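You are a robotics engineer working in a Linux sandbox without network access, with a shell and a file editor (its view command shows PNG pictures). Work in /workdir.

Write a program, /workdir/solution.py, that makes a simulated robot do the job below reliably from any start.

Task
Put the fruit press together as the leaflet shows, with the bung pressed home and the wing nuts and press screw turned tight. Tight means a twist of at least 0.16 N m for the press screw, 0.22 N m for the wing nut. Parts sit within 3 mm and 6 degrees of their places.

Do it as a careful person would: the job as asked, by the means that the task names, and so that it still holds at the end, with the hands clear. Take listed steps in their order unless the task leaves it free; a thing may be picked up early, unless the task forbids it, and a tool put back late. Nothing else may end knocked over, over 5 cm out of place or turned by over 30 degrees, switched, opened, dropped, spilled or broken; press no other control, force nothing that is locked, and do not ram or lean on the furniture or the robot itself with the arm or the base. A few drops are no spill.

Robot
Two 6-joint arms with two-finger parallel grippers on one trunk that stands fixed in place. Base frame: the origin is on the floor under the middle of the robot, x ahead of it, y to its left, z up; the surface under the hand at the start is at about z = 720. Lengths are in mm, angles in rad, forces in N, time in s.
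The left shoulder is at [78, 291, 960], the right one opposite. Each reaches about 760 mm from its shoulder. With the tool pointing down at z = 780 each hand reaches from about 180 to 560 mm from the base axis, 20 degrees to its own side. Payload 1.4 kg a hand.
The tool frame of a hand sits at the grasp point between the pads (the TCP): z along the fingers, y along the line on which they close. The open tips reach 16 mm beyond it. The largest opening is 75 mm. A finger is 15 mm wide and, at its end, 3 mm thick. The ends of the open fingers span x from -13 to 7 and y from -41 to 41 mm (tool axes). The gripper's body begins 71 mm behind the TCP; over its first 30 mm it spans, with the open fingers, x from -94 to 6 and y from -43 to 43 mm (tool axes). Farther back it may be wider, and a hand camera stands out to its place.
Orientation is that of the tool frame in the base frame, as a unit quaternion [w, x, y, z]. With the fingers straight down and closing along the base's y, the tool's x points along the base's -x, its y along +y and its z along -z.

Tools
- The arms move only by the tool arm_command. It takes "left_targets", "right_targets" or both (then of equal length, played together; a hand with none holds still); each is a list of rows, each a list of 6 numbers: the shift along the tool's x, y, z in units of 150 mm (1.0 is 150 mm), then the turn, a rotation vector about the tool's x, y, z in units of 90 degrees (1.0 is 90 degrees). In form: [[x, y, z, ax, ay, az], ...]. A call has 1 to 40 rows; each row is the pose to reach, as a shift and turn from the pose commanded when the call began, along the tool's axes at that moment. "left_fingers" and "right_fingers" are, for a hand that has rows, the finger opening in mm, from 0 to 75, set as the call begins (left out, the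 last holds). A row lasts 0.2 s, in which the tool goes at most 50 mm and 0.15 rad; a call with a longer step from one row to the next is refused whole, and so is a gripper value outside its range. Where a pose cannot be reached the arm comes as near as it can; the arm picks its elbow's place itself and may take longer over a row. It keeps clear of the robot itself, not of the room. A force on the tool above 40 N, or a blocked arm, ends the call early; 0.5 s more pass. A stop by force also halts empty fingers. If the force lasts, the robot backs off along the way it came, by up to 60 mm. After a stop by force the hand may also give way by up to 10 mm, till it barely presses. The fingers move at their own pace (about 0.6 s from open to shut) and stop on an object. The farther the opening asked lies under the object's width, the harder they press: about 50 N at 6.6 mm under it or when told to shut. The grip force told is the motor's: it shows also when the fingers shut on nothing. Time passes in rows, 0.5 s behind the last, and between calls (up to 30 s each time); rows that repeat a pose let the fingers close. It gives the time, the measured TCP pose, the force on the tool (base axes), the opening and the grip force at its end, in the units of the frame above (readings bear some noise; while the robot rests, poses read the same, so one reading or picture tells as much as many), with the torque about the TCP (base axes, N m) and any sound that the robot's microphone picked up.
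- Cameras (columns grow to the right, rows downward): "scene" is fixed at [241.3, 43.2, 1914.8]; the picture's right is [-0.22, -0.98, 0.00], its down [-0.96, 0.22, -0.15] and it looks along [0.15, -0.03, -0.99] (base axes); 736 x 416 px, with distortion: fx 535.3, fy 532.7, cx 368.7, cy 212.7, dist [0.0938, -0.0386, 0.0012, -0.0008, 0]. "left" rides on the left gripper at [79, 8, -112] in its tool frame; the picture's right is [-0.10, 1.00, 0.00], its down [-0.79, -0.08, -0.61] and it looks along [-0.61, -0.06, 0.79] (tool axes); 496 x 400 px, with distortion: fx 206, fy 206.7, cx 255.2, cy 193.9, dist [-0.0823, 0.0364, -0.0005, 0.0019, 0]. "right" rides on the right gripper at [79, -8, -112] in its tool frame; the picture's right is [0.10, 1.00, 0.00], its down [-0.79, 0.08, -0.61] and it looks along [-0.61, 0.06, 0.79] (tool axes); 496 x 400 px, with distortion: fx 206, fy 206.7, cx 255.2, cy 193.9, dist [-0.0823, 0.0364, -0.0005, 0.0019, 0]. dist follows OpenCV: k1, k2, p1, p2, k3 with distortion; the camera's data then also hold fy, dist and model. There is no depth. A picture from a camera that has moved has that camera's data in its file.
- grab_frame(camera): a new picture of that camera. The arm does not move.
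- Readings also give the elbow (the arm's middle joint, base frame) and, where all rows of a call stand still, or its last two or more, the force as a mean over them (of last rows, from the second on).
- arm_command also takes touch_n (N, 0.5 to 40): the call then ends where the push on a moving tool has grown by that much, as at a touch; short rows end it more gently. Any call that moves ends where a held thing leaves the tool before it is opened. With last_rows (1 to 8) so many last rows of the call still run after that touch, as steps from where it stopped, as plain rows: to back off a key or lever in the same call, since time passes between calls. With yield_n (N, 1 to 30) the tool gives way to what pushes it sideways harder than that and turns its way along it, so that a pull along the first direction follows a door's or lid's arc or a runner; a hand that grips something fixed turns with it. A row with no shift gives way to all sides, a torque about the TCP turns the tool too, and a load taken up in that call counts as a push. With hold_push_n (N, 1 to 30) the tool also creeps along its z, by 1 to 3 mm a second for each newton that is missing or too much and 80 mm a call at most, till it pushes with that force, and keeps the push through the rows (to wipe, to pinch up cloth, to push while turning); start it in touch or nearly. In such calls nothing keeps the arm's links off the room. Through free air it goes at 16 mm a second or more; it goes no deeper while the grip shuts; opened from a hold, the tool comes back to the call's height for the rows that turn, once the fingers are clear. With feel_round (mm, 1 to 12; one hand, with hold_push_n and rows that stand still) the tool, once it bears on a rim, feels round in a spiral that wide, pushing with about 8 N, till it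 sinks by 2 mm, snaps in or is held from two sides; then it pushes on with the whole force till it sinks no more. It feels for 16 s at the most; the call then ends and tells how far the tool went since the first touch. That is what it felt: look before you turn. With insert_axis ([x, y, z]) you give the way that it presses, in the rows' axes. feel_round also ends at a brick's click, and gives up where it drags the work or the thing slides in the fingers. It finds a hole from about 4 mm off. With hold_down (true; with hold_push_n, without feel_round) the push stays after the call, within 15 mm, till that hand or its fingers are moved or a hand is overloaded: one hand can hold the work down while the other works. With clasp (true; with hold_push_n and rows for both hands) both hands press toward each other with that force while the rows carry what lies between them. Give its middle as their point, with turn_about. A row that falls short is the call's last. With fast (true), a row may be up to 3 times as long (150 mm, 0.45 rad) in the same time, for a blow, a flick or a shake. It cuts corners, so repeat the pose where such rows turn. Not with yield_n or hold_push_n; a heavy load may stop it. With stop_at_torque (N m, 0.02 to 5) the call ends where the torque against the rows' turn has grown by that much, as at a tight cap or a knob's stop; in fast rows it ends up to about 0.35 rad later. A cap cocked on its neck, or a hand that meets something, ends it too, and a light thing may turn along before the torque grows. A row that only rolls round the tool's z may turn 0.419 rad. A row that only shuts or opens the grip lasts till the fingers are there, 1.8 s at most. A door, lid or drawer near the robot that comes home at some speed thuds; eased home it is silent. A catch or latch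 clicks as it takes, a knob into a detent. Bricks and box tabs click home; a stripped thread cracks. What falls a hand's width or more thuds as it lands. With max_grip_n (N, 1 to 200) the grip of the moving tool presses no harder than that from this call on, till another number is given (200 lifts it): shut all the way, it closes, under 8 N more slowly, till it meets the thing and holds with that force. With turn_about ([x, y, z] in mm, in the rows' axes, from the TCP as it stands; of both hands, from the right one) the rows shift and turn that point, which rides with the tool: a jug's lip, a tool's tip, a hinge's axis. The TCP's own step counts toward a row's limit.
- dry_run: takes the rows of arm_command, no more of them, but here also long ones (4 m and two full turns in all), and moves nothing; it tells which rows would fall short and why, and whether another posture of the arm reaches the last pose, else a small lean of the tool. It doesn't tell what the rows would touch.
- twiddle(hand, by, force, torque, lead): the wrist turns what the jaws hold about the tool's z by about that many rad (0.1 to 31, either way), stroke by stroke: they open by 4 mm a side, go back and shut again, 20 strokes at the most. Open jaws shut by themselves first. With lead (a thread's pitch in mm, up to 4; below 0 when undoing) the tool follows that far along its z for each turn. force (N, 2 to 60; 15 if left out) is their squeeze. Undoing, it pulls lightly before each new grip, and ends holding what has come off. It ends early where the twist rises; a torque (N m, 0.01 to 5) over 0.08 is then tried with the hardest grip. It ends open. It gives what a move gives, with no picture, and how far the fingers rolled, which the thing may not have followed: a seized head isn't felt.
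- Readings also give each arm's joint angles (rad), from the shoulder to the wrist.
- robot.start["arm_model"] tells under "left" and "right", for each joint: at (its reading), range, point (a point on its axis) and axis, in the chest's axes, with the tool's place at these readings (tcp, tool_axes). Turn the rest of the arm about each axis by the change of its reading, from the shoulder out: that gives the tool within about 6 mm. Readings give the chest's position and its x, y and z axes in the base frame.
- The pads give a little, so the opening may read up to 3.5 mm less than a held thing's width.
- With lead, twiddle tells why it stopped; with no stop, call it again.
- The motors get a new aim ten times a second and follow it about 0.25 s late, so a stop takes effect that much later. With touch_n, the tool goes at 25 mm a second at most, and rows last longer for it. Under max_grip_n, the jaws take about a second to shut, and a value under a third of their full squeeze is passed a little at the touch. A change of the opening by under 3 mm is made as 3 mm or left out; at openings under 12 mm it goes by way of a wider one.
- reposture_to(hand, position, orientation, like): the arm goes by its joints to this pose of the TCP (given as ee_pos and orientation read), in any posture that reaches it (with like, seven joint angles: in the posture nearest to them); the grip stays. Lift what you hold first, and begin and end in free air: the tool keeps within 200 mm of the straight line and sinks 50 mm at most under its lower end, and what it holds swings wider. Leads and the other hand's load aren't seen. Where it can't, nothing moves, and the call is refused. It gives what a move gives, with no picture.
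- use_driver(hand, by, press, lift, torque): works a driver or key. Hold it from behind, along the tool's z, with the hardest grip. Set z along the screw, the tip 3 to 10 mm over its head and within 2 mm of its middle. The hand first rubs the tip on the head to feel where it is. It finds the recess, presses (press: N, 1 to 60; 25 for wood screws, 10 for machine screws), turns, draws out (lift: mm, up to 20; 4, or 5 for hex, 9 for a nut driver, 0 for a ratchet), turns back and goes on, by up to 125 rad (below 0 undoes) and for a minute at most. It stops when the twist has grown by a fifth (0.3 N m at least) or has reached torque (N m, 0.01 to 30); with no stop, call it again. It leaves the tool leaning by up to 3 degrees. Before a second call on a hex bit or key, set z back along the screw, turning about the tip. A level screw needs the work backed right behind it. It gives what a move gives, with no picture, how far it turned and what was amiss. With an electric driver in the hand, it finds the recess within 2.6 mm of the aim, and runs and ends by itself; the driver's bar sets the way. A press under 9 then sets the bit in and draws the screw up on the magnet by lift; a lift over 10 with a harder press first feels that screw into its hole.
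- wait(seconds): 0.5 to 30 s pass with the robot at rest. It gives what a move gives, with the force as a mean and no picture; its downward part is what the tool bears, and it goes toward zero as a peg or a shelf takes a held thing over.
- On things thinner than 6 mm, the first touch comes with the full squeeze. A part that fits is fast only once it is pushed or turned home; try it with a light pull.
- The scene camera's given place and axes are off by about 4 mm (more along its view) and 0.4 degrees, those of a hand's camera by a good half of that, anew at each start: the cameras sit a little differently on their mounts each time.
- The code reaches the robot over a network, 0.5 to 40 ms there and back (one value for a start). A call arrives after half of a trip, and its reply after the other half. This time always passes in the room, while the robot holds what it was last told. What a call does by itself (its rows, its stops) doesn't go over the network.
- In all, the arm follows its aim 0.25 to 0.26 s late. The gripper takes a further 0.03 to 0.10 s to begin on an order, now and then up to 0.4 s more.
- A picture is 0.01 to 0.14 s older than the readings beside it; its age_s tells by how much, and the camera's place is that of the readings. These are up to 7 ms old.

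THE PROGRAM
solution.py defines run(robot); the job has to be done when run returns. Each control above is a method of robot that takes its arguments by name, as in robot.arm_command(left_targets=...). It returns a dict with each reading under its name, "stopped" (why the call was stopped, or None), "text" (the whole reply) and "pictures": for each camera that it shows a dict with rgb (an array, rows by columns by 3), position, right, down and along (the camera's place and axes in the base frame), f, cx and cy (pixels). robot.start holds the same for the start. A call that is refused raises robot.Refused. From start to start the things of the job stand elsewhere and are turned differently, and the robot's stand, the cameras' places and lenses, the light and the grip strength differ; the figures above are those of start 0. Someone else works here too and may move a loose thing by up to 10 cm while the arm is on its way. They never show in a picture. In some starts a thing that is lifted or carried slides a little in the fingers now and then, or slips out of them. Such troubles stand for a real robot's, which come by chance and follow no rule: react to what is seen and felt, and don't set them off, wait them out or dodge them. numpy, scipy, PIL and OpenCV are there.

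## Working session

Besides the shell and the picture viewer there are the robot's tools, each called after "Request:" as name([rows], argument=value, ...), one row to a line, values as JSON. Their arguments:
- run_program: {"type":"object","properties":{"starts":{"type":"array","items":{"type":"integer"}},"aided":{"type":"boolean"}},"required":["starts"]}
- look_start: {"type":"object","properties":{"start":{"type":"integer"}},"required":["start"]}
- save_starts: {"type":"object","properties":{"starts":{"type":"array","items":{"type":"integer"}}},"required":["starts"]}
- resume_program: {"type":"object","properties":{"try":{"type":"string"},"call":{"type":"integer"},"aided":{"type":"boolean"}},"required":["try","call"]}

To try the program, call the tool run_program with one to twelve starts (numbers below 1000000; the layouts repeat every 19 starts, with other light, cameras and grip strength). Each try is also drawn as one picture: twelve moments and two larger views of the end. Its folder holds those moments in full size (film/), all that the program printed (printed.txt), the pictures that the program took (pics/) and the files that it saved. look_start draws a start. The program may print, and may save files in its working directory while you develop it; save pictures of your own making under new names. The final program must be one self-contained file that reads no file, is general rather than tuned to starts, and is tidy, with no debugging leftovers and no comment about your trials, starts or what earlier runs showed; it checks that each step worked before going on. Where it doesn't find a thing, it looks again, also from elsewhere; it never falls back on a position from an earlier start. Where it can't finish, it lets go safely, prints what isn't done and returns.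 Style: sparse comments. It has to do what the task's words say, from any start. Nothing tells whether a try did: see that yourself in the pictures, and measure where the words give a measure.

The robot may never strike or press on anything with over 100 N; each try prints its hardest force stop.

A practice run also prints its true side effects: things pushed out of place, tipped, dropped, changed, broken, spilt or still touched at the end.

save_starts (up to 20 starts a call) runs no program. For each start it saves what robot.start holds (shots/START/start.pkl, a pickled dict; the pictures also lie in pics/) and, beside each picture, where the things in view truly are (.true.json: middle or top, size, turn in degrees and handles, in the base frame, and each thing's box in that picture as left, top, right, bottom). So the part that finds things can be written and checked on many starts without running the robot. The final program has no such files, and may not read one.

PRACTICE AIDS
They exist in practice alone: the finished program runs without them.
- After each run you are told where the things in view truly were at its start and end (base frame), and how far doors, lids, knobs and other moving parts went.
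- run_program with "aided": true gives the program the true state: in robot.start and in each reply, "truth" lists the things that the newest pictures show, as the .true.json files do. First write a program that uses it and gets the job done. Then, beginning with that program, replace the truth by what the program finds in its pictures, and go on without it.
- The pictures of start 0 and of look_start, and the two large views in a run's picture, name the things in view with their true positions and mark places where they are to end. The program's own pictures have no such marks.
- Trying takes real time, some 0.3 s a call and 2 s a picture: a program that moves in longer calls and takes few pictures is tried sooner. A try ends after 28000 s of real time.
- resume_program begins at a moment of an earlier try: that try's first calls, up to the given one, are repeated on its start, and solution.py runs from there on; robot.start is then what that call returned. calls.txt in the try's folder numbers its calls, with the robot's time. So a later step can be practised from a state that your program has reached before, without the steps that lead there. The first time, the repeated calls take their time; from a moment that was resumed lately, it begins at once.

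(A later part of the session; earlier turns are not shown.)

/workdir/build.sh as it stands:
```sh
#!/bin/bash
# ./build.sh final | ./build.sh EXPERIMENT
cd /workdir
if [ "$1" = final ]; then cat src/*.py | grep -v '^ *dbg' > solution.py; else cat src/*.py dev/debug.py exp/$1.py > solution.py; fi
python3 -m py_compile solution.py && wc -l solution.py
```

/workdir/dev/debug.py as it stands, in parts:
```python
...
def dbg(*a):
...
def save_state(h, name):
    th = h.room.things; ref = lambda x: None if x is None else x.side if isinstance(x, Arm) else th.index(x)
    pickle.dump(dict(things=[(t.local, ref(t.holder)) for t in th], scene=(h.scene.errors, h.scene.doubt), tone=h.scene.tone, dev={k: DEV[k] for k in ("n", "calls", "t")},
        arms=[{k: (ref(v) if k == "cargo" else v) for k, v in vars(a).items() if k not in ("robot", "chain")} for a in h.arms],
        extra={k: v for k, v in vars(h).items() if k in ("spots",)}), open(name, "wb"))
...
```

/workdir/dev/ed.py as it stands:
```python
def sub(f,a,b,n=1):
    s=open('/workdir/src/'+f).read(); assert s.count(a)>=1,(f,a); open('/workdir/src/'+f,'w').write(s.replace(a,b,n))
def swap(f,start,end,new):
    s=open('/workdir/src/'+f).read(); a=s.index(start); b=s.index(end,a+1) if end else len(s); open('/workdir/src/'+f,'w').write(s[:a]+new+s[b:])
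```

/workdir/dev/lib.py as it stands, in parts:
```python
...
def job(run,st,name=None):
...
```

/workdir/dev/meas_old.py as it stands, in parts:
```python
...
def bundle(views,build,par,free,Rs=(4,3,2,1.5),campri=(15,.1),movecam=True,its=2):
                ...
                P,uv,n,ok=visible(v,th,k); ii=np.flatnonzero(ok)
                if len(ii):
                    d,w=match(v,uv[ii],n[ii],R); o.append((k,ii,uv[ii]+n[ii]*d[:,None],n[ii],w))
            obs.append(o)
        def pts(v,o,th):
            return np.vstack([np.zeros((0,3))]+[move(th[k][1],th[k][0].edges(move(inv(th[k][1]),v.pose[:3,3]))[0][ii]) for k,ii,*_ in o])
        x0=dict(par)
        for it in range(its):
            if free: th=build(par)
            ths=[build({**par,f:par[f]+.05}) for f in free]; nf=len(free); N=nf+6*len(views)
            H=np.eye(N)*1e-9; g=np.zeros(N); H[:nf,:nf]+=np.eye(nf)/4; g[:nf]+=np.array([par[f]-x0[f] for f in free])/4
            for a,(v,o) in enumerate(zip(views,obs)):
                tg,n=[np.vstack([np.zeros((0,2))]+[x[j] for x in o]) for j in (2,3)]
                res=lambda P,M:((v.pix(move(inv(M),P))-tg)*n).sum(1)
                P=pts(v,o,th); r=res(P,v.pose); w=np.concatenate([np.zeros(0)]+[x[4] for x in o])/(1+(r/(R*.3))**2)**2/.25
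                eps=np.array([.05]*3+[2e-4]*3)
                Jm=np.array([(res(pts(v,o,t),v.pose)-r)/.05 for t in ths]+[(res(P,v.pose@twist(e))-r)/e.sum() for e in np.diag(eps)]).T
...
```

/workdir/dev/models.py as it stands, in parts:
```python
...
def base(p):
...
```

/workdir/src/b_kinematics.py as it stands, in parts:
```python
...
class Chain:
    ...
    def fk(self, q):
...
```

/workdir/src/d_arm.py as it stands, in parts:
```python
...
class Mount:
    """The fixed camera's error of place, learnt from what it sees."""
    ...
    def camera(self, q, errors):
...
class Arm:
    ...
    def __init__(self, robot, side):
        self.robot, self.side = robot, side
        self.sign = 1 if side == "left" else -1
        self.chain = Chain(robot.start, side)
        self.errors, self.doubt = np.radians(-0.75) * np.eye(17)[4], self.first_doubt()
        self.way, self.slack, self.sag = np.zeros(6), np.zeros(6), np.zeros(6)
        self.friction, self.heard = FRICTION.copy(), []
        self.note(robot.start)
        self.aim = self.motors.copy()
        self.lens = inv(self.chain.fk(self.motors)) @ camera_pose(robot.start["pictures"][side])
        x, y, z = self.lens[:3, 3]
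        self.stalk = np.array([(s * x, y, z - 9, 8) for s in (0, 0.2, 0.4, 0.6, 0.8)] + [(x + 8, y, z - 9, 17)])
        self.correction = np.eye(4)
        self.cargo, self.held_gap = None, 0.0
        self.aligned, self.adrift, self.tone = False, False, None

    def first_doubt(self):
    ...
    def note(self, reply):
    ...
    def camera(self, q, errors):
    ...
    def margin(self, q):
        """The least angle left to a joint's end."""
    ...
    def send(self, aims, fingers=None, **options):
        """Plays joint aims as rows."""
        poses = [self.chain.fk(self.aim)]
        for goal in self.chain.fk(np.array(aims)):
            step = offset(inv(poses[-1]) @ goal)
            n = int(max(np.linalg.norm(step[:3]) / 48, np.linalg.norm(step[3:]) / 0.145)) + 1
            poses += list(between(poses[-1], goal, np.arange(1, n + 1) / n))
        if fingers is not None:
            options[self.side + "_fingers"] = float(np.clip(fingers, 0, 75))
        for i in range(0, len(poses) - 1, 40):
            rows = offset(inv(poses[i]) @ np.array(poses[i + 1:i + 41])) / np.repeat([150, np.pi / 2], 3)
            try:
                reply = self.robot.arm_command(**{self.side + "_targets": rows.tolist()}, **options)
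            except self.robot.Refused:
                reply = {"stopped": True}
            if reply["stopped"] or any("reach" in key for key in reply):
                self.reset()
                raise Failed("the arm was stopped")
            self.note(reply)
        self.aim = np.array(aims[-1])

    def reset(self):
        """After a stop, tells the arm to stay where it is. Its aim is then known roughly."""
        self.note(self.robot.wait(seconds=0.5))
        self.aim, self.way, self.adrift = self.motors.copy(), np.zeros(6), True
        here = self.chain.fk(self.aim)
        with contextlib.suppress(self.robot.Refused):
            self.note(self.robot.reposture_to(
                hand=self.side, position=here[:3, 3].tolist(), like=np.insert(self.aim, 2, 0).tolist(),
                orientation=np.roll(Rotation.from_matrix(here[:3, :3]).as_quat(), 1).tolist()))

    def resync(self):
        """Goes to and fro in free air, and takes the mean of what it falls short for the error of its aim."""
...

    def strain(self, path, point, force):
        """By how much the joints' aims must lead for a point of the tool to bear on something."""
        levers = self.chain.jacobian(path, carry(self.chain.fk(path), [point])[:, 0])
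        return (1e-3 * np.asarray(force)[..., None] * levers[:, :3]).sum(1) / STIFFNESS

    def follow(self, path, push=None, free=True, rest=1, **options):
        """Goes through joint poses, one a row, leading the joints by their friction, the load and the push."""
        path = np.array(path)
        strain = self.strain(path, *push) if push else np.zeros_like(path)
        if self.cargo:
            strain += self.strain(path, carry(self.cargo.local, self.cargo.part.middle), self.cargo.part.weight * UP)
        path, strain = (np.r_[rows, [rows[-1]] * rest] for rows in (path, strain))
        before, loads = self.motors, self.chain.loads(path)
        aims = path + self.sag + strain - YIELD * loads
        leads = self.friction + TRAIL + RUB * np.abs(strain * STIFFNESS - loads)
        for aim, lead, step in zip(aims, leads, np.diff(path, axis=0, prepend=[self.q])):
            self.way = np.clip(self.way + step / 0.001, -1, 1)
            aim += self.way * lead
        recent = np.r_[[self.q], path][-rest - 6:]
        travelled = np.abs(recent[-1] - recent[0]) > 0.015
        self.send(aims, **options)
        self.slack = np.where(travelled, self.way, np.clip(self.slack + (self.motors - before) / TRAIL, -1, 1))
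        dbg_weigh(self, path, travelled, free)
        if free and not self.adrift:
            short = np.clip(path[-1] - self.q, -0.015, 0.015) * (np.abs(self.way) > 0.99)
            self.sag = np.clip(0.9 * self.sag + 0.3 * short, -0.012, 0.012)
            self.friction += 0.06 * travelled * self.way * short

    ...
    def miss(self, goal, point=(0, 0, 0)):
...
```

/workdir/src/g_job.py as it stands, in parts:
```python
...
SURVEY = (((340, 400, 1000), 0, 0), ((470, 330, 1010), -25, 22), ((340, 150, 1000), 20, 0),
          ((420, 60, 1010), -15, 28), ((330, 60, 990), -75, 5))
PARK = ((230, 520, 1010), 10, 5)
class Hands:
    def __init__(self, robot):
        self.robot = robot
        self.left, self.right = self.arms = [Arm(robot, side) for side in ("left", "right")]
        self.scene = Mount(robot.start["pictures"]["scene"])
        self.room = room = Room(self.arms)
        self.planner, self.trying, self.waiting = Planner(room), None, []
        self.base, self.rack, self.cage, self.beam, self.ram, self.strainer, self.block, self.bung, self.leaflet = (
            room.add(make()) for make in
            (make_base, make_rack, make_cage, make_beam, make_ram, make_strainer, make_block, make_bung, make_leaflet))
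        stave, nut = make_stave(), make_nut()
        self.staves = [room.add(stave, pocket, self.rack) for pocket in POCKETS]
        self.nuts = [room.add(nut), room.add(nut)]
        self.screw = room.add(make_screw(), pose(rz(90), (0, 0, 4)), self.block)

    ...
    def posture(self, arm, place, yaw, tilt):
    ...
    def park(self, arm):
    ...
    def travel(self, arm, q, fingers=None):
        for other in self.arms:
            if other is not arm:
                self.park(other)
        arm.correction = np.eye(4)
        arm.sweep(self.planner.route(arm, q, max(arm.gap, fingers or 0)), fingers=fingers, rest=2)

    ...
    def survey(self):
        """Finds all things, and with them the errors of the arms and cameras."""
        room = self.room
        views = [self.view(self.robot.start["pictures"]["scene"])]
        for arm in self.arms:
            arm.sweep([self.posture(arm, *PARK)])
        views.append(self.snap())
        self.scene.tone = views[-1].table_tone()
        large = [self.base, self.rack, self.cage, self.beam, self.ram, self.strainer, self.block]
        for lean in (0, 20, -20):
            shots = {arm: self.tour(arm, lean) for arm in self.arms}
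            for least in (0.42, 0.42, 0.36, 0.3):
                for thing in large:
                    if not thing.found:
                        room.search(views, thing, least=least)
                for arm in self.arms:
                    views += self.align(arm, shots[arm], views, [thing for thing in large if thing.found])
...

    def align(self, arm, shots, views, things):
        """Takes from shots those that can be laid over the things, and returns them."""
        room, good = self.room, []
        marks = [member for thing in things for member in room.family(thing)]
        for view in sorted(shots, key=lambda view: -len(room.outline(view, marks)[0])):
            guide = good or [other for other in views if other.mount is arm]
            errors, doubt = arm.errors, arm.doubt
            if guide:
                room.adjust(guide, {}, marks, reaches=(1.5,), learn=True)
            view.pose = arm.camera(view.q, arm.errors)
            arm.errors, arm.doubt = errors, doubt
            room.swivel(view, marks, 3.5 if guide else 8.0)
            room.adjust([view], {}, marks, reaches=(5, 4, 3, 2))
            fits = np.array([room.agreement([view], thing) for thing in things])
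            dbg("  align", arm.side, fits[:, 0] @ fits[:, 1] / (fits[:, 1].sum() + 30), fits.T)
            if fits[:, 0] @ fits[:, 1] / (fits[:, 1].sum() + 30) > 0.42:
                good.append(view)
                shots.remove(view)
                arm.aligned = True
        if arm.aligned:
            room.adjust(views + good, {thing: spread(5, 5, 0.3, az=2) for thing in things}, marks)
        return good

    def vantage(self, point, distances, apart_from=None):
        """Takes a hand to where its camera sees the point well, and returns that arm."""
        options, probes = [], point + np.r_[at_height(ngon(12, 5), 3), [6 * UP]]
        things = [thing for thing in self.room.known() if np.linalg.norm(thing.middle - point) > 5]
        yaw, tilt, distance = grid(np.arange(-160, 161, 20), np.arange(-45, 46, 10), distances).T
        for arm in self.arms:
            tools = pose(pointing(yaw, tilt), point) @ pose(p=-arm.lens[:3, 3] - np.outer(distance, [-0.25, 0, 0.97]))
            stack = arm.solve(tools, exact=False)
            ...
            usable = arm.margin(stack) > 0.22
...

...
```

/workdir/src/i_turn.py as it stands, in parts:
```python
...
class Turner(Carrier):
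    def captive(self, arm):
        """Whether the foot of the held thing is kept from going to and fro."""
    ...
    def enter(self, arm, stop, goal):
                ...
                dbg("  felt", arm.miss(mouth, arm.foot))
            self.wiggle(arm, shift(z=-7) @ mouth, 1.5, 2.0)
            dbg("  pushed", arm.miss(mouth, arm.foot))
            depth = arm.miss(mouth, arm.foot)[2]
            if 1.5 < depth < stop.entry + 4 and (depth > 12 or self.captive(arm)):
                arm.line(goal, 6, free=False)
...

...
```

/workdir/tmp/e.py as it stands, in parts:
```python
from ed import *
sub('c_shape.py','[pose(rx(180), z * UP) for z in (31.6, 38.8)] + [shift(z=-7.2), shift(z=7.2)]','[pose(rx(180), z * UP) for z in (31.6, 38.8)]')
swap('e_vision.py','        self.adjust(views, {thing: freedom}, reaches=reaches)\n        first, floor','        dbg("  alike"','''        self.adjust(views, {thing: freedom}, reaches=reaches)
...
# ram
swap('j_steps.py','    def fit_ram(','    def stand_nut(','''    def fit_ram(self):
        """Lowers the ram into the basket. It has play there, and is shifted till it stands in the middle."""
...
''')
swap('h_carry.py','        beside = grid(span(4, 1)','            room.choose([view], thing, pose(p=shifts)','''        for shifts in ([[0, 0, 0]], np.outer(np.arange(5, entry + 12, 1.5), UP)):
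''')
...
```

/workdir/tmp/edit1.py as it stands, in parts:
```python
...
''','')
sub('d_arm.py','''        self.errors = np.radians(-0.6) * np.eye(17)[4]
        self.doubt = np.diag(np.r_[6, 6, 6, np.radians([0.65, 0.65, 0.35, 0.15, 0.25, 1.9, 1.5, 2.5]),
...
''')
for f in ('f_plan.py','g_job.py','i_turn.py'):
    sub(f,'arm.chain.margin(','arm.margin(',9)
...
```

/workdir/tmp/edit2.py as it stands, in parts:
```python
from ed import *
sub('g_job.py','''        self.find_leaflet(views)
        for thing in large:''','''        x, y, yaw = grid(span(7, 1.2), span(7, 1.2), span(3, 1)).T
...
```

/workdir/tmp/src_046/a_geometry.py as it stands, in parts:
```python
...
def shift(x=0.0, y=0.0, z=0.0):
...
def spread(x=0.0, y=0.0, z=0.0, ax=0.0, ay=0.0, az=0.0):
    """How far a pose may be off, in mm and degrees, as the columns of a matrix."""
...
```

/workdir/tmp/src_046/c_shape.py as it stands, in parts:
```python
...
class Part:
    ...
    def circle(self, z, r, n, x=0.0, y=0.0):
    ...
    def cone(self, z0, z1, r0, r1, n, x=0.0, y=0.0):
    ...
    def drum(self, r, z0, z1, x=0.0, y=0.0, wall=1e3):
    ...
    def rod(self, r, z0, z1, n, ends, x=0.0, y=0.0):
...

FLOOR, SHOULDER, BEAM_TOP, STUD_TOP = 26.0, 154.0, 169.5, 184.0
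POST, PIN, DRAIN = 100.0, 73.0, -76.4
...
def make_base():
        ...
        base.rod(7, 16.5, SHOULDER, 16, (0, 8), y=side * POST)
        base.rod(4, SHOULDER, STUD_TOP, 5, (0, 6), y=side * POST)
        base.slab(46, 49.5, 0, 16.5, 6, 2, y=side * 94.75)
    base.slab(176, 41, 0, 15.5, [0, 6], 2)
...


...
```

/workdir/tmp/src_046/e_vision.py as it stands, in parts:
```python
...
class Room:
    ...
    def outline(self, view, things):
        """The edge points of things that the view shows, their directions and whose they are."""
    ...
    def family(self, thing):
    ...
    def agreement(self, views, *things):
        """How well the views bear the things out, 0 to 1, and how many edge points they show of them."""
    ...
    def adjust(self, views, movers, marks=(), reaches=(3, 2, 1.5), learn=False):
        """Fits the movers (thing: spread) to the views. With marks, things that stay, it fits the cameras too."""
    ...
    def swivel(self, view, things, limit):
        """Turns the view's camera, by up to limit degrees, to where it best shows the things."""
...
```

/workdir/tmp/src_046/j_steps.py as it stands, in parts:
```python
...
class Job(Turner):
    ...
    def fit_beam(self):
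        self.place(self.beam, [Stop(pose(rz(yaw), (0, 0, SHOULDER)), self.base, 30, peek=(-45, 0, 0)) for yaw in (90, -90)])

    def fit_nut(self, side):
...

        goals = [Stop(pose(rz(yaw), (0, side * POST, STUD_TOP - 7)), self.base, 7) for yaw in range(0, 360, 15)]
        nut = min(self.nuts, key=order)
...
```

```bash
cd /workdir; grep -h -E "resync|STOPPED" runs/04[3-7]_start*/log.txt | sed -E 's/ +/ /g' | cut -c1-230
```

```text
230/51 408 STOPPED stopped in row 13 (left hand): the held thing left the tool; the commanded pose is now the measured one []
275/59 473 STOPPED stopped in row 2 (left hand): the force on the tool passed its limit at 40 N (the readings are from after the stop); the commanded pose is now the measured one []
744/124 1187 STOPPED stopped in row 3 (right hand): the held thing left the tool; the commanded pose is now the measured one []
393/83 659 STOPPED stopped in row 13 (right hand): the held thing left the tool; the commanded pose is now the measured one []
660/133 1121 STOPPED stopped in row 5 (left hand): the held thing left the tool; the commanded pose is now the measured one []
686/136 1165 STOPPED stopped in row 10 (right hand): the held thing left the tool; the commanded pose is now the measured one []
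164/36 285 STOPPED stopped in row 11 (left hand): the held thing left the tool; the commanded pose is now the measured one []
177/40 307 resync left [[ 0.37 0.1 -0.36 0.21 0.24 0.13] [ 0.08 -0.3 -0.24 0.29 0.48 0.23] [ 0.04 0.16 -1.04 0.86 0.27 0.12] [ 0.25 -0.37 -0.04 0.28 0.56 -0.05]]
234/53 418 STOPPED stopped in row 5 (left hand): the held thing left the tool; the commanded pose is now the measured one []
250/55 446 resync left [[ 0.13 0.06 -0.12 0.28 -0.01 -0.05] [ 0.11 0.08 -0.44 0.75 -0.02 0.22] [ 0.14 -0.06 0.06 0.35 0.05 0.17] [ 0.12 -0.09 0.22 0.02 0.26 0.34]]
430/79 770 STOPPED None ['row 4 (row 4: joint 6 at its end (1 is at the shoulder); short by 0.0 mm and 0.122 rad)']
436/79 781 resync left [[-0.89 0.16 -0.5 -0.36 -0.85 -1.47] [-0.84 -0.1 -0.53 -0.17 -0.99 -0.74] [-0.9 0.02 -0.44 -0.38 -0.78 -1.48] [-0.7 0.22 -0.63 -0.6 -0.86 -0.74]]
447/81 797 STOPPED None ['row 4 (row 4: joint 6 at its end (1 is at the shoulder); short by 1.0 mm and 0.122 rad)']
453/81 808 resync left [[ 0.04 0.49 -1.71 0.57 0.2 -1.09] [-0.23 0.63 -2.38 0.86 -0.31 -0.64] [-0.34 0.4 -1.34 0.29 0.08 -1.03] [-0.41 0.39 -1.93 0.74 -0.42 -1.04]]
113/27 213 STOPPED None ["row 1 (row 1: the arm would meet the robot's body; short by 15.0 mm and 0.052 rad)"]
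116/27 220 STOPPED stopped in row 11 (right hand): the arm was blocked (forearm on something outside); the commanded pose is now the measured one ['row 10 (row 10: joint 4 at its end (1 is at the shoulder); short by 11.0 mm and 0.
265/57 423 STOPPED None ["row 4 (row 4: the arm would meet the robot's body; short by 13.0 mm and 0.0 rad)"]
272/57 435 resync right [[-0.65 -0.6 -0. 0.4 -0.57 0.01] [-0.71 -0.74 0.72 0.3 -0.63 0.07] [-0.58 -0.49 -0.01 0.5 -0.61 -0.15] [-0.59 -0.4 0.29 0.5 -0.51 0.07]]
331/68 538 STOPPED None ['row 5 (row 5: joint 4 at its end (1 is at the shoulder); short by 1.0 mm and 0.052 rad)']
337/68 550 resync left [[-0.66 0.18 1.53 -1.78 -1.39 -1.15] [-0.68 0.39 1.17 -1.37 -1.78 -0.81] [-0.63 0.39 1.03 -1.57 -1.64 -1.25] [-0.61 -0.06 1.92 -1.89 -1.81 -0.52]]
676/142 1101 STOPPED stopped in row 3 (right hand): the held thing left the tool; the commanded pose is now the measured one []
687/144 1118 resync right [[-0.37 0.29 -0.36 0.32 -0.08 -0.39] [-0.06 -0.17 0.45 -0.36 0.03 0.23] [-0.22 0.49 -0.58 0.3 -0.06 -0.28] [-0.62 0.45 -0.64 0.11 -0.15 -0.75]]
596/126 955 STOPPED stopped in row 12 (right hand): the held thing left the tool; the commanded pose is now the measured one []
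606/128 973 resync right [[ 0.28 0.26 -0.33 0.33 0.2 0.05] [ 0.05 -0.19 0.18 -0.08 -0.05 0.04] [ 0.05 0.28 0.06 0.12 -0.03 -0.01] [ 0.06 -0.16 -0.01 0.28 0.06 0.1 ]]
34/14 92 STOPPED stopped in row 16 (right hand): the arm was blocked; the commanded pose is now the measured one []
580/121 1013 STOPPED stopped in row 4 (right hand): the held thing left the tool; the commanded pose is now the measured one []
592/124 1037 resync right [[ 0.11 0.15 -0.02 0.07 0.09 0.05] [ 0.16 -0.15 -0.11 0.11 0. 0.23] [ 0.2 0.05 0.11 -0.11 0.07 0.28] [-0.06 -0.5 0.61 -0.6 0.12 0.1 ]]
637/131 1119 STOPPED stopped in row 1 (left hand): the held thing left the tool; the commanded pose is now the measured one []
654/133 1151 resync left [[ 0.66 0.33 0.09 -0.81 -0.54 0.36] [ 0.41 0.63 -0.34 -0.22 -0.44 0.63] [ 0.91 0.51 -0.03 -0.65 -0.47 0.68] [ 0.53 0.06 0.19 -0.44 -0.73 0.8 ]]
```

```bash
cd /workdir && cat > tmp/edit3.py <<'EOF'
from ed import *
swap('d_arm.py','    def reset(self):','    def strain(','''    def reset(self):
        """A stop drops the aims of both arms. This gives the arm a known aim again, where it is."""
        self.note(self.robot.wait(seconds=0.5))
        self.aim, self.way = self.motors.copy(), np.zeros(6)
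        here = self.chain.fk(self.aim)
        with contextlib.suppress(self.robot.Refused):
            self.note(self.robot.reposture_to(
                hand=self.side, position=here[:3, 3].tolist(), like=np.insert(self.aim, 2, 0).tolist(),
                orientation=np.roll(Rotation.from_matrix(here[:3, :3]).as_quat(), 1).tolist()))

''')
sub('d_arm.py','''                self.reset()
                raise''','''                self.reset()
                self.other.reset()
                raise''')
sub('d_arm.py','''        self.aligned, self.adrift, self.tone = False, False, None
''','''        self.aligned, self.tone, self.other = False, None, None
''')
sub('d_arm.py','if free and not self.adrift:','if free:')
sub('h_carry.py','''                for arm in self.arms:
                    if arm.adrift:
                        self.park(arm)
                        arm.resync()
''','')
sub('g_job.py','''        self.scene = Mount(''','''        self.left.other, self.right.other = self.right, self.left
        self.scene = Mount(''')
sub('g_job.py','''        for other in self.arms:
            if other is not arm:
                self.park(other)
''','''        self.park(arm.other)
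''')
sub('c_shape.py','169.5, 184.0','169.5, 188.0')
sub('c_shape.py','''        base.rod(4, SHOULDER, STUD_TOP, 5, (0, 6), y=side * POST)
''','''        base.cone(SHOULDER, STUD_TOP - 4, 4, 4, 5, y=side * POST)
        base.cone(STUD_TOP - 4, STUD_TOP, 4, 2.5, 1, y=side * POST)
        base.circle(STUD_TOP, 2.5, 6, y=side * POST)
        base.drum(4, SHOULDER, STUD_TOP, y=side * POST)
''')
sub('j_steps.py','(0, 0, SHOULDER)), self.base, 30, peek=(-45, 0, 0)) for yaw in (90, -90)])','''(0, 0, SHOULDER)), self.base, STUD_TOP - SHOULDER, peek=(-45, 0, 0))
                               for yaw in (90, -90)])''')
sub('j_steps.py','STUD_TOP - 7)), self.base, 7)','STUD_TOP - 11)), self.base, 11)')
sub('i_turn.py','''            depth = arm.miss(mouth, arm.foot)[2]
            if 1.5 < depth < stop.entry + 4 and (depth > 12 or self.captive(arm)):''','''            *aside, depth = arm.miss(mouth, arm.foot)
            if min(stop.entry / 4, 4) < depth and np.linalg.norm(aside) < 7 and (depth > 7 or self.captive(arm)):''')
sub('i_turn.py','shift(z=-7) @ mouth, 1.5, 2.0)','shift(z=-min(stop.entry, 10)) @ mouth, 1.5, 2.0)')
EOF
PYTHONPATH=dev python3 tmp/edit3.py; grep -n adrift src/*; sed -i 's/if k not in ("robot", "chain")/if k not in ("robot", "chain", "other")/' dev/debug.py; cat exp/e1.py; cat dev/t40.py; cd dev; python3 t40.py 24 18 580 -105 729
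```

```text
run0 = run
def run(robot): run0(Tap(robot))
from lib import *
run,st=int(sys.argv[1]),int(sys.argv[2]); P=np.array([float(a) for a in sys.argv[3:6]])
import io
views=[]
orig=Hands.view
def keep(self,p,arm=None):
    v=orig(self,p,arm); views.append(v); return v
Hands.view=keep
h=Job(Replay(run,st)); DEV['log']=io.StringIO()
try: h.survey()
except (End,Exception) as e: print('end',repr(e))
ims=[]
for k,v in enumerate(views):
    if v.open_to(P[None])[0]:
        sc=8 if v.mount.side=='scene' else 5
        ims.append(overlay(h.room,v,sc,P,200//sc,'%d %s'%(k,v.mount.side),things=[]))
sheet(ims,4)
```

View /workdir/tmp/a.png

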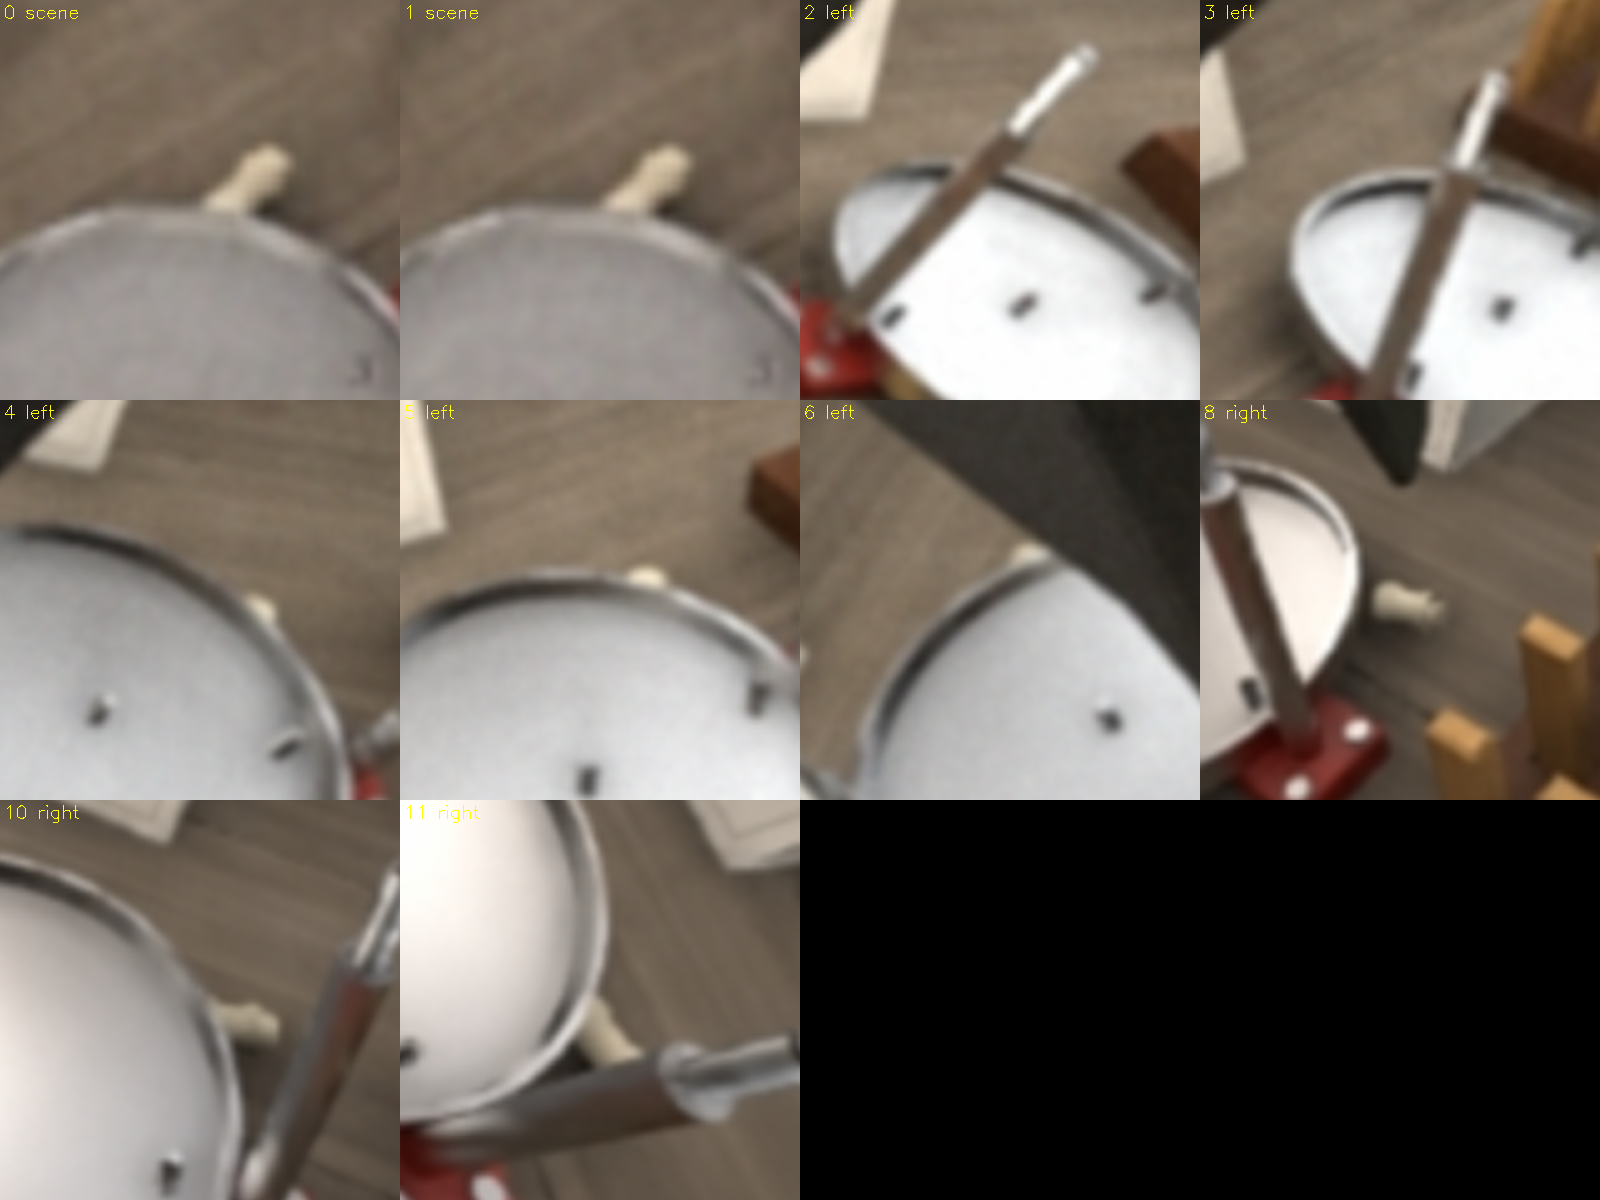

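```bash
cd /workdir/dev; sed -i 's/,things=\[\]))/,things=[h.bung] if h.bung.found else []))/' t40.py; python3 t40.py 24 18 580 -95 729; cat t22.py
```

```text
from lib import *
class Stopper(Exception): pass
for st in range(19):
    h=job(RUNS[st],st,'survey'); t0=time.time(); print('==',st)
    def take(*a,**k): raise Stopper
    h.take=h.grip=take
    try: h.fit_bung()
    except Stopper: pass
    except Failed as e: print('FAILED',e)
    print('   %.1f s'%(time.time()-t0))
```

View /workdir/tmp/a.png

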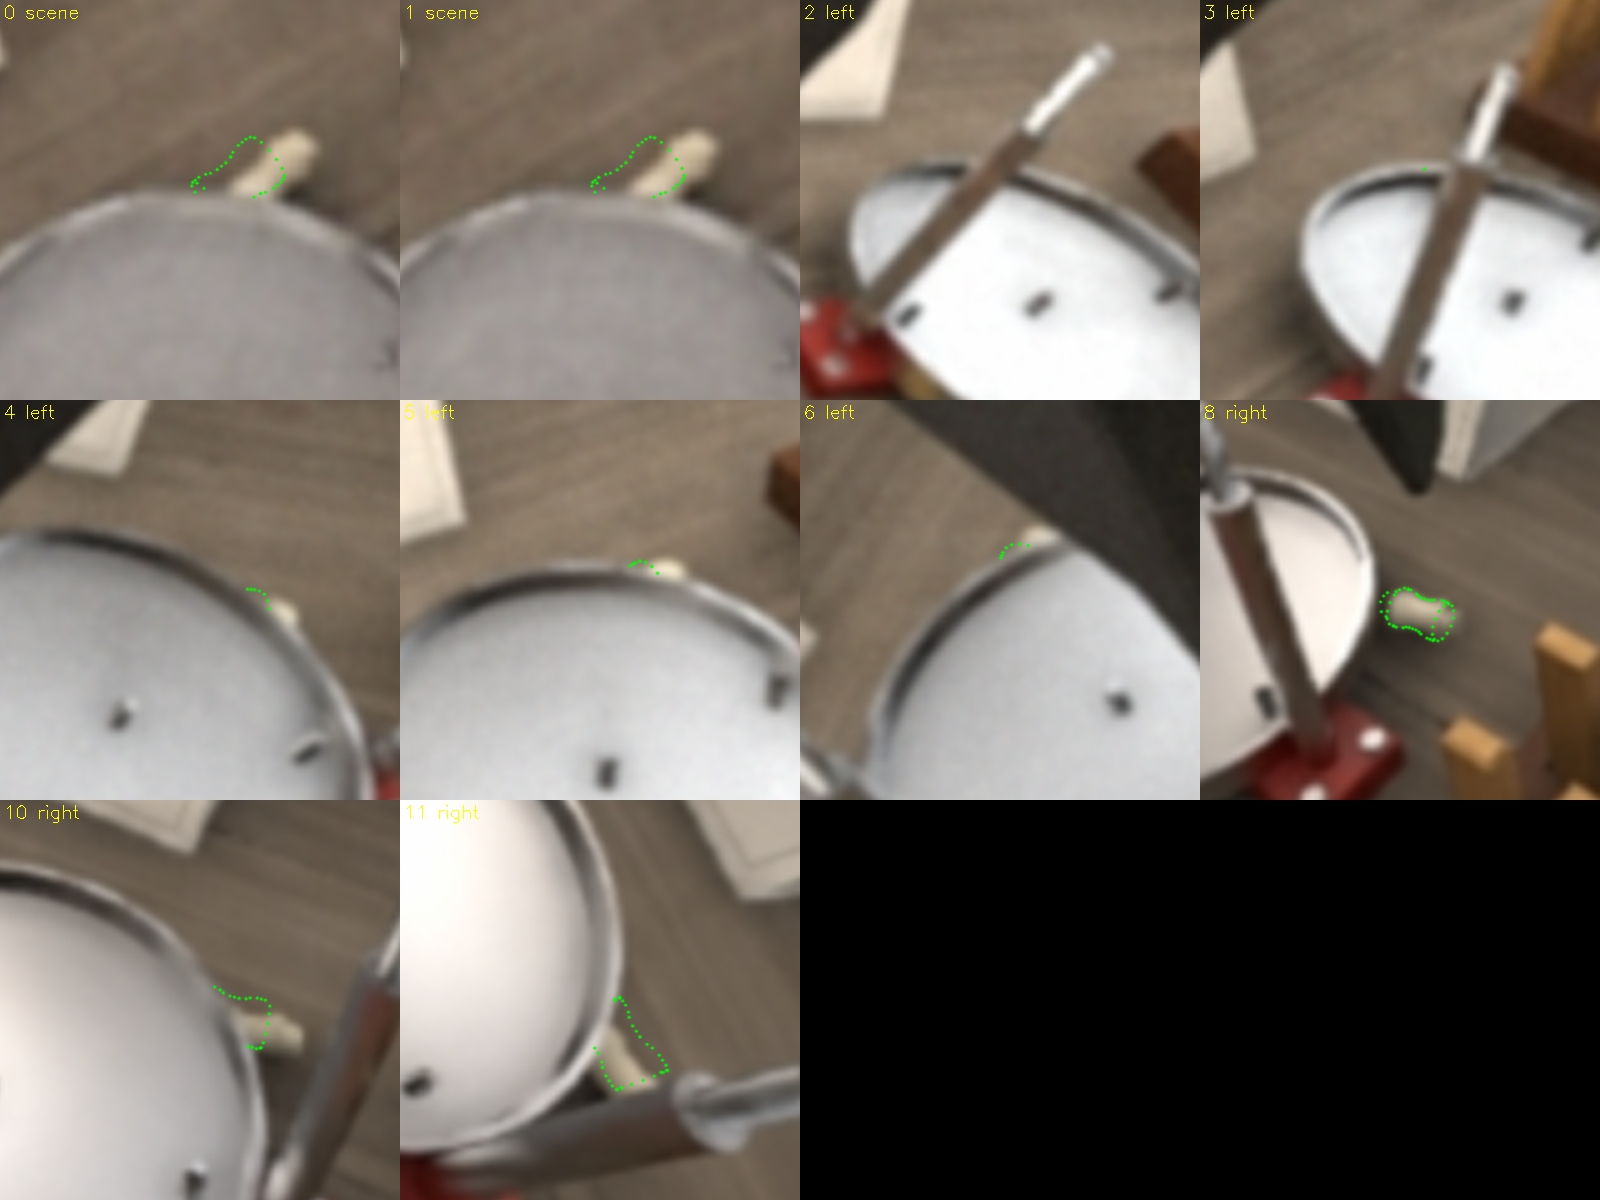

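```bash
cd /workdir/dev; python3 - <<'EOF'
from lib import *
h=job(24,18,'/workdir/tmp/survey18.pkl'); a=h.right
for p in SURVEY+(PARK,):
    q=h.posture(a,*p); print(p,q,a.margin(q),q[2]+a.chain.crook)
EOF
python3 t41.py 24 18 right
```

```text
((340, 400, 1000), 0, 0) [-0.3   0.26  1.45  1.43  1.57 -0.3 ] 0.10513057676560567 1.2096983432559822
((470, 330, 1010), -25, 22) [-0.1   0.39  1.24  1.18  1.38 -0.5 ] 0.35500640622451307 0.9968140007274993
((340, 150, 1000), 20, 0) [0.4  0.3  1.4  1.44 1.57 0.75] 0.09393362485305135 1.1600057132270776
((420, 60, 1010), -15, 28) [0.62 0.36 1.3  1.01 1.74 0.32] 0.5215114746502307 1.0643901732205125
((330, 60, 990), -75, 5) [ 0.77  0.43  1.25  1.39  1.53 -0.54] 0.1468420939336892 1.0053921122512357
((230, 520, 1010), 10, 5) [-0.85  0.09  1.6   1.38  1.52 -0.67] 0.15239604975768817 1.3549282739854844
7 (np.float64(0.6563835777169057), 1190) [ 0.07  0.43 -1.07 -0.2   0.03  0.04]
8 (np.float64(0.39497101987298316), 1404) [-0.45 -2.19  2.61  0.5  -0.01 -0.1 ]
9 (np.float64(0.7207518313171711), 1246) [ 0.37  0.61 -1.49 -0.08  0.04  0.11]
10 (np.float64(0.7167823887194861), 1241) [-0.43  0.9  -0.38 -0.06  0.03 -0.02]
11 (np.float64(0.729748882300714), 798) [ 0.31  0.23  0.09 -0.03 -0.03  0.11]
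```

View /workdir/tmp/a.png

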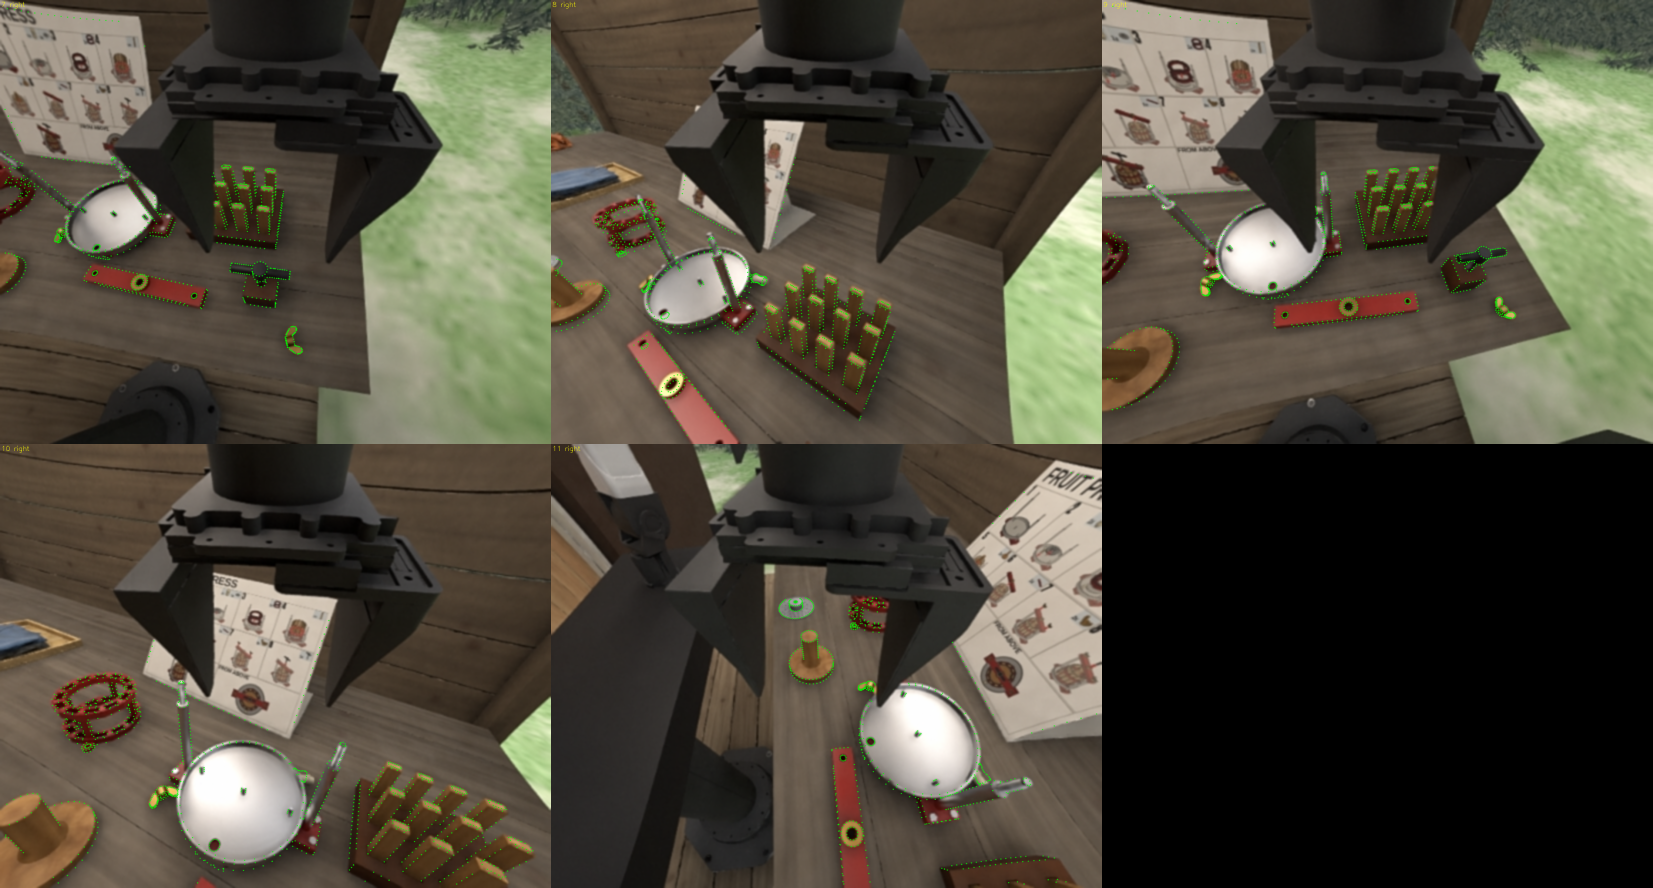

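```bash
cd /workdir && cat > tmp/edit4.py <<'EOF'
from ed import *
swap('g_job.py','    def align(self','    def vantage(','''    def align(self, arm, shots, views, things):
        """Takes from shots those that can be laid over the things, and returns them."""
        room, good, merits = self.room, [], {}
        marks = [member for thing in things for member in room.family(thing)]
        for view in sorted(shots, key=lambda view: -len(room.outline(view, marks)[0])):
            guide = good or [other for other in views if other.mount is arm]
            errors, doubt = arm.errors, arm.doubt
            if guide:
                room.adjust(guide, {}, marks, reaches=(1.5,), learn=True)
            view.pose = arm.camera(view.q, arm.errors)
            arm.errors, arm.doubt = errors, doubt
            room.swivel(view, marks, 3.5 if guide else 8.0)
            room.adjust([view], {}, marks, reaches=(5, 4, 3, 2))
            fits, counts = np.transpose([room.agreement([view], thing) for thing in things])
            merits[view] = fits @ counts / (counts.sum() + 30)
            dbg("  align", arm.side, merits[view], fits, counts)
            good = [other for other in merits if merits[other] > max(0.42, 0.8 * max(merits.values()))]
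        shots[:] = [view for view in shots if view not in good]
        arm.aligned |= bool(good)
        if arm.aligned:
            room.adjust(views + good, {thing: spread(5, 5, 0.3, az=2) for thing in things}, marks)
        return good

''')
EOF
PYTHONPATH=dev python3 tmp/edit4.py; cd dev;  (python3 t50.py 0 1 2 3 4 5 6 7 8 9 > ../tmp/t50a.txt 2>&1 & python3 t50.py 10 11 12 13 14 15 16 17 18 > ../tmp/t50b.txt 2>&1; wait); cat ../tmp/t50a.txt ../tmp/t50b.txt; sed -i "s#job(RUNS\[st\],st,'survey')#job(RUNS[st],st,'/workdir/tmp/survey%d.pkl'%st)#" t22.py; python3 t22.py 2>&1 | tr '\n' ' ' | sed 's/==/\n==/g' | sed -E 's/[0-9]+\/[0-9]+ [0-9]+ //g; s/ +/ /g' | cut -c1-260
```

```text
0 off [0.1 2.3 0.2] yaw -0.1 fit min 0.55 mean 0.63 x,J4 [((8.1), (2.1)), ((-3.5), (-0.9))] [] 18s
1 off [ 0.1  0.3 -0.3] yaw 0.1 fit min 0.53 mean 0.65 x,J4 [((-9.5), (-2.3)), ((-4.4), (-1.1))] [] 17s
2 off [ 0.6 -0.4 -0.2] yaw 0.0 fit min 0.64 mean 0.70 x,J4 [((9.4), (2.5)), ((13.5), (3.1))] [] 22s
3 off [-0.  -0.3 -0.5] yaw 0.1 fit min 0.67 mean 0.71 x,J4 [((1.2), (0.3)), ((7.9), (1.8))] [] 16s
4 off [ 0.3 -1.1 -0.5] yaw 0.0 fit min 0.63 mean 0.68 x,J4 [((7.4), (1.7)), ((-8.8), (-2.3))] [] 14s
5 off [ 1.   0.2 -0.7] yaw 0.2 fit min 0.56 mean 0.60 x,J4 [((-6.5), (-1.3)), ((10.3), (2.3))] [] 17s
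6 off [ 0.5  0.1 -0.4] yaw -0.1 fit min 0.66 mean 0.72 x,J4 [((13.7), (3.4)), ((-2.5), (-0.8))] [] 17s
7 off [ 1.4 -2.  -0.1] yaw 0.1 fit min 0.64 mean 0.69 x,J4 [((-5.7), (-1.4)), ((15.1), (3.6))] [] 25s
8 off [ 2.7  0.1 -0.4] yaw 0.0 fit min 0.65 mean 0.70 x,J4 [((1.5), (0.6)), ((-13.9), (-2.7))] [] 13s
9 off [ 0.3 -0.3 -0.4] yaw 0.2 fit min 0.55 mean 0.67 x,J4 [((6.1), (1.5)), ((6.6), (1.4))] [] 18s
10 off [ 0.9 -0.1 -0. ] yaw 0.1 fit min 0.58 mean 0.65 x,J4 [((-13.9), (-3.1)), ((-0.0), (-0.1))] [] 15s
11 off [ 0.   0.  -0.4] yaw -0.0 fit min 0.68 mean 0.71 x,J4 [((-5.1), (-1.5)), ((-7.3), (-1.7))] [] 16s
12 off [ 1.1 -1.  -0.4] yaw -0.1 fit min 0.56 mean 0.65 x,J4 [((2.7), (0.5)), ((-5.2), (-0.9))] [] 20s
13 off [-1.2  0.2 -0.3] yaw -0.2 fit min 0.63 mean 0.68 x,J4 [((1.1), (-0.3)), ((17.8), (4.2))] [] 19s
14 off [ 2.7 -0.9 -0.4] yaw 0.1 fit min 0.63 mean 0.68 x,J4 [((-9.1), (-1.7)), ((-13.6), (-3.1))] [] 13s
15 off [-0.2  0.6 -0.4] yaw -0.1 fit min 0.55 mean 0.65 x,J4 [((-2.0), (-0.7)), ((-2.3), (-0.4))] [] 18s
16 off [ 1.6  0.3 -0.2] yaw -0.1 fit min 0.63 mean 0.70 x,J4 [((3.6), (0.7)), ((0.9), (0.4))] [] 16s
17 off [-0.8 -0.9 -0.3] yaw 0.1 fit min 0.64 mean 0.68 x,J4 [((6.0), (1.4)), ((11.8), (2.4))] [] 17s
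18 off [-0.6  1.1  0.4] yaw -0.2 fit min 0.59 mean 0.66 x,J4 [((6.7), (1.3)), ((25.9), (6.4))] [] 16s

== 0 plan bung 6.58 carries 2 left tilts (hd -66 tilt 40) (hd -30 tilt 40) width 18 to [333.7 462.1 729.0 yaw 150.0 slant 90.0] 1.5 s 
== 1 plan bung 7.71 carries 2 right tilts (hd 17 tilt 25) (hd 60 tilt 25) width 18 to [327.9 3.7 729.0 yaw -120.0 slant 90.0] 1.6 s 
== 2 plan bung 8.98 carries 3 right tilts (hd -66 tilt 5) (hd 90 tilt 5) width 18 to [360.0 -45.8 729.0 yaw 90.0 slant 90.0] 3.1 s 
== 3 plan bung 8.04 carries 2 right tilts (hd 76 tilt 40) (hd -60 tilt 40) width 18 to [392.1 -316.3 729.0 yaw -60.0 slant 90.0] 2.2 s 
== 4 plan bung 3.89 carries 1 right tilts (hd 30 tilt 30) (hd 30 tilt 30) width 25.18 to [364.4 -192.8 729.0 yaw -77.4 slant 90.0] 4.5 s 
== 5 plan bung 6.22 carries 2 right tilts (hd 27 tilt -0) (hd -60 tilt -0) width 18 to [327.9 -183.7 729.0 yaw 120.0 slant 90.0] 2.2 s 
== 6 plan bung 7.02 carries 2 right tilts (hd -63 tilt -15) (hd -120 tilt -15) width 18 to [327.9 -236.3 729.0 yaw -120.0 slant 90.0] 1.5 s 
== 7 plan bung 7.08 carries 2 right tilts (hd -52 tilt -5) (hd 120 tilt -5) width 18 to [312.1 -16.3 729.0 yaw -60.0 slant 90.0] 2.2 s 
== 8 plan bung 2.88 carries 1 left tilts (hd -135 tilt 0) (hd 90 tilt 0) width 34.30 to [395.1 385.2 729.0 yaw -106.3 slant 90.0] 5.3 s 
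== 9 plan bung 4.65 carries 1 right tilts (hd -90 tilt -10) (hd 90 tilt -10) width 18.53 to [419.7 -234.2 729.0 yaw 0.2 slant 90.0] 4.5 s 
== 10 plan bung 3.94 carries 1 right tilts (hd 137 tilt -30) (hd 0 tilt 60) width 18 to [417.7 60.0 738.8 yaw 0.1 slant 0.0] 0.5 s 
== 11 plan bung 7.13 carries 2 left tilts (hd -68 tilt 30) (hd 90 tilt 30) width 18 to [320.0 454.2 729.0 yaw 90.0 slant 90.0] 2.0 s 
== 12 plan bung 3.29 carries 1 right tilts (hd 45 tilt 55) (hd -45 tilt 55) width 18.54 to [330.9 -201.4 729.0 yaw 44.5 slant 90.0] 1.9 s 
== 13 plan bung 5.39 carries 1 right tilts (hd 22 tilt 40) (hd 112 tilt 40) width 20.61 to [315.6 5.2 729.0 yaw 15.5 slant 90.0] 1.9 s 
== 14 plan bung 5.03 carries 1 right tilts (hd 64 tilt -25) (hd 0 tilt 65) width 18 to [415.9 10.7 739.2 yaw 0.1 slant 0.0] 1.2 s 
== 15 plan bung 8.55 carries 2 right tilts (hd -3 tilt 40) (hd -90 tilt 40) width 18 to [460.0 -314.2 729.0 yaw -90.0 slant 90.0] 1.9 s 
== 16 plan bung 6.51 carries 2 right tilts (hd -9 tilt -5) (hd 60 tilt -5) width 18 to [327.9 -216.3 729.0 yaw -120.0 slant 90.0] 1.3 s 
== 17 FAILED no way to take the bung 5.6 s 
== 18 plan bung 4.20 carries 1 right tilts (hd -45 tilt 15) (hd 45 tilt 15) width 27.08 to [335.0 14.9 729.0 yaw 106.6 slant 90.0] 4.2 s 
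```

```bash
cd /workdir
./build.sh e1 && cat dev/brief.sh
```

```text
2585 solution.py
#!/bin/bash
# brief.sh RUN START [from to]
awk -v a=${3:-0} -v b=${4:-99999} '$2>=a && $2<=b' /workdir/runs/$(printf %03d $1)_start$2/log.txt | grep 'plan\|FAILED\|SAVE\|STOPPED\|SOUND\|MAKE\|FIND ' | sed 's/carries/c/; s/tilts//; s/width.*//; s/stopped in row//' | cut -c1-110
```

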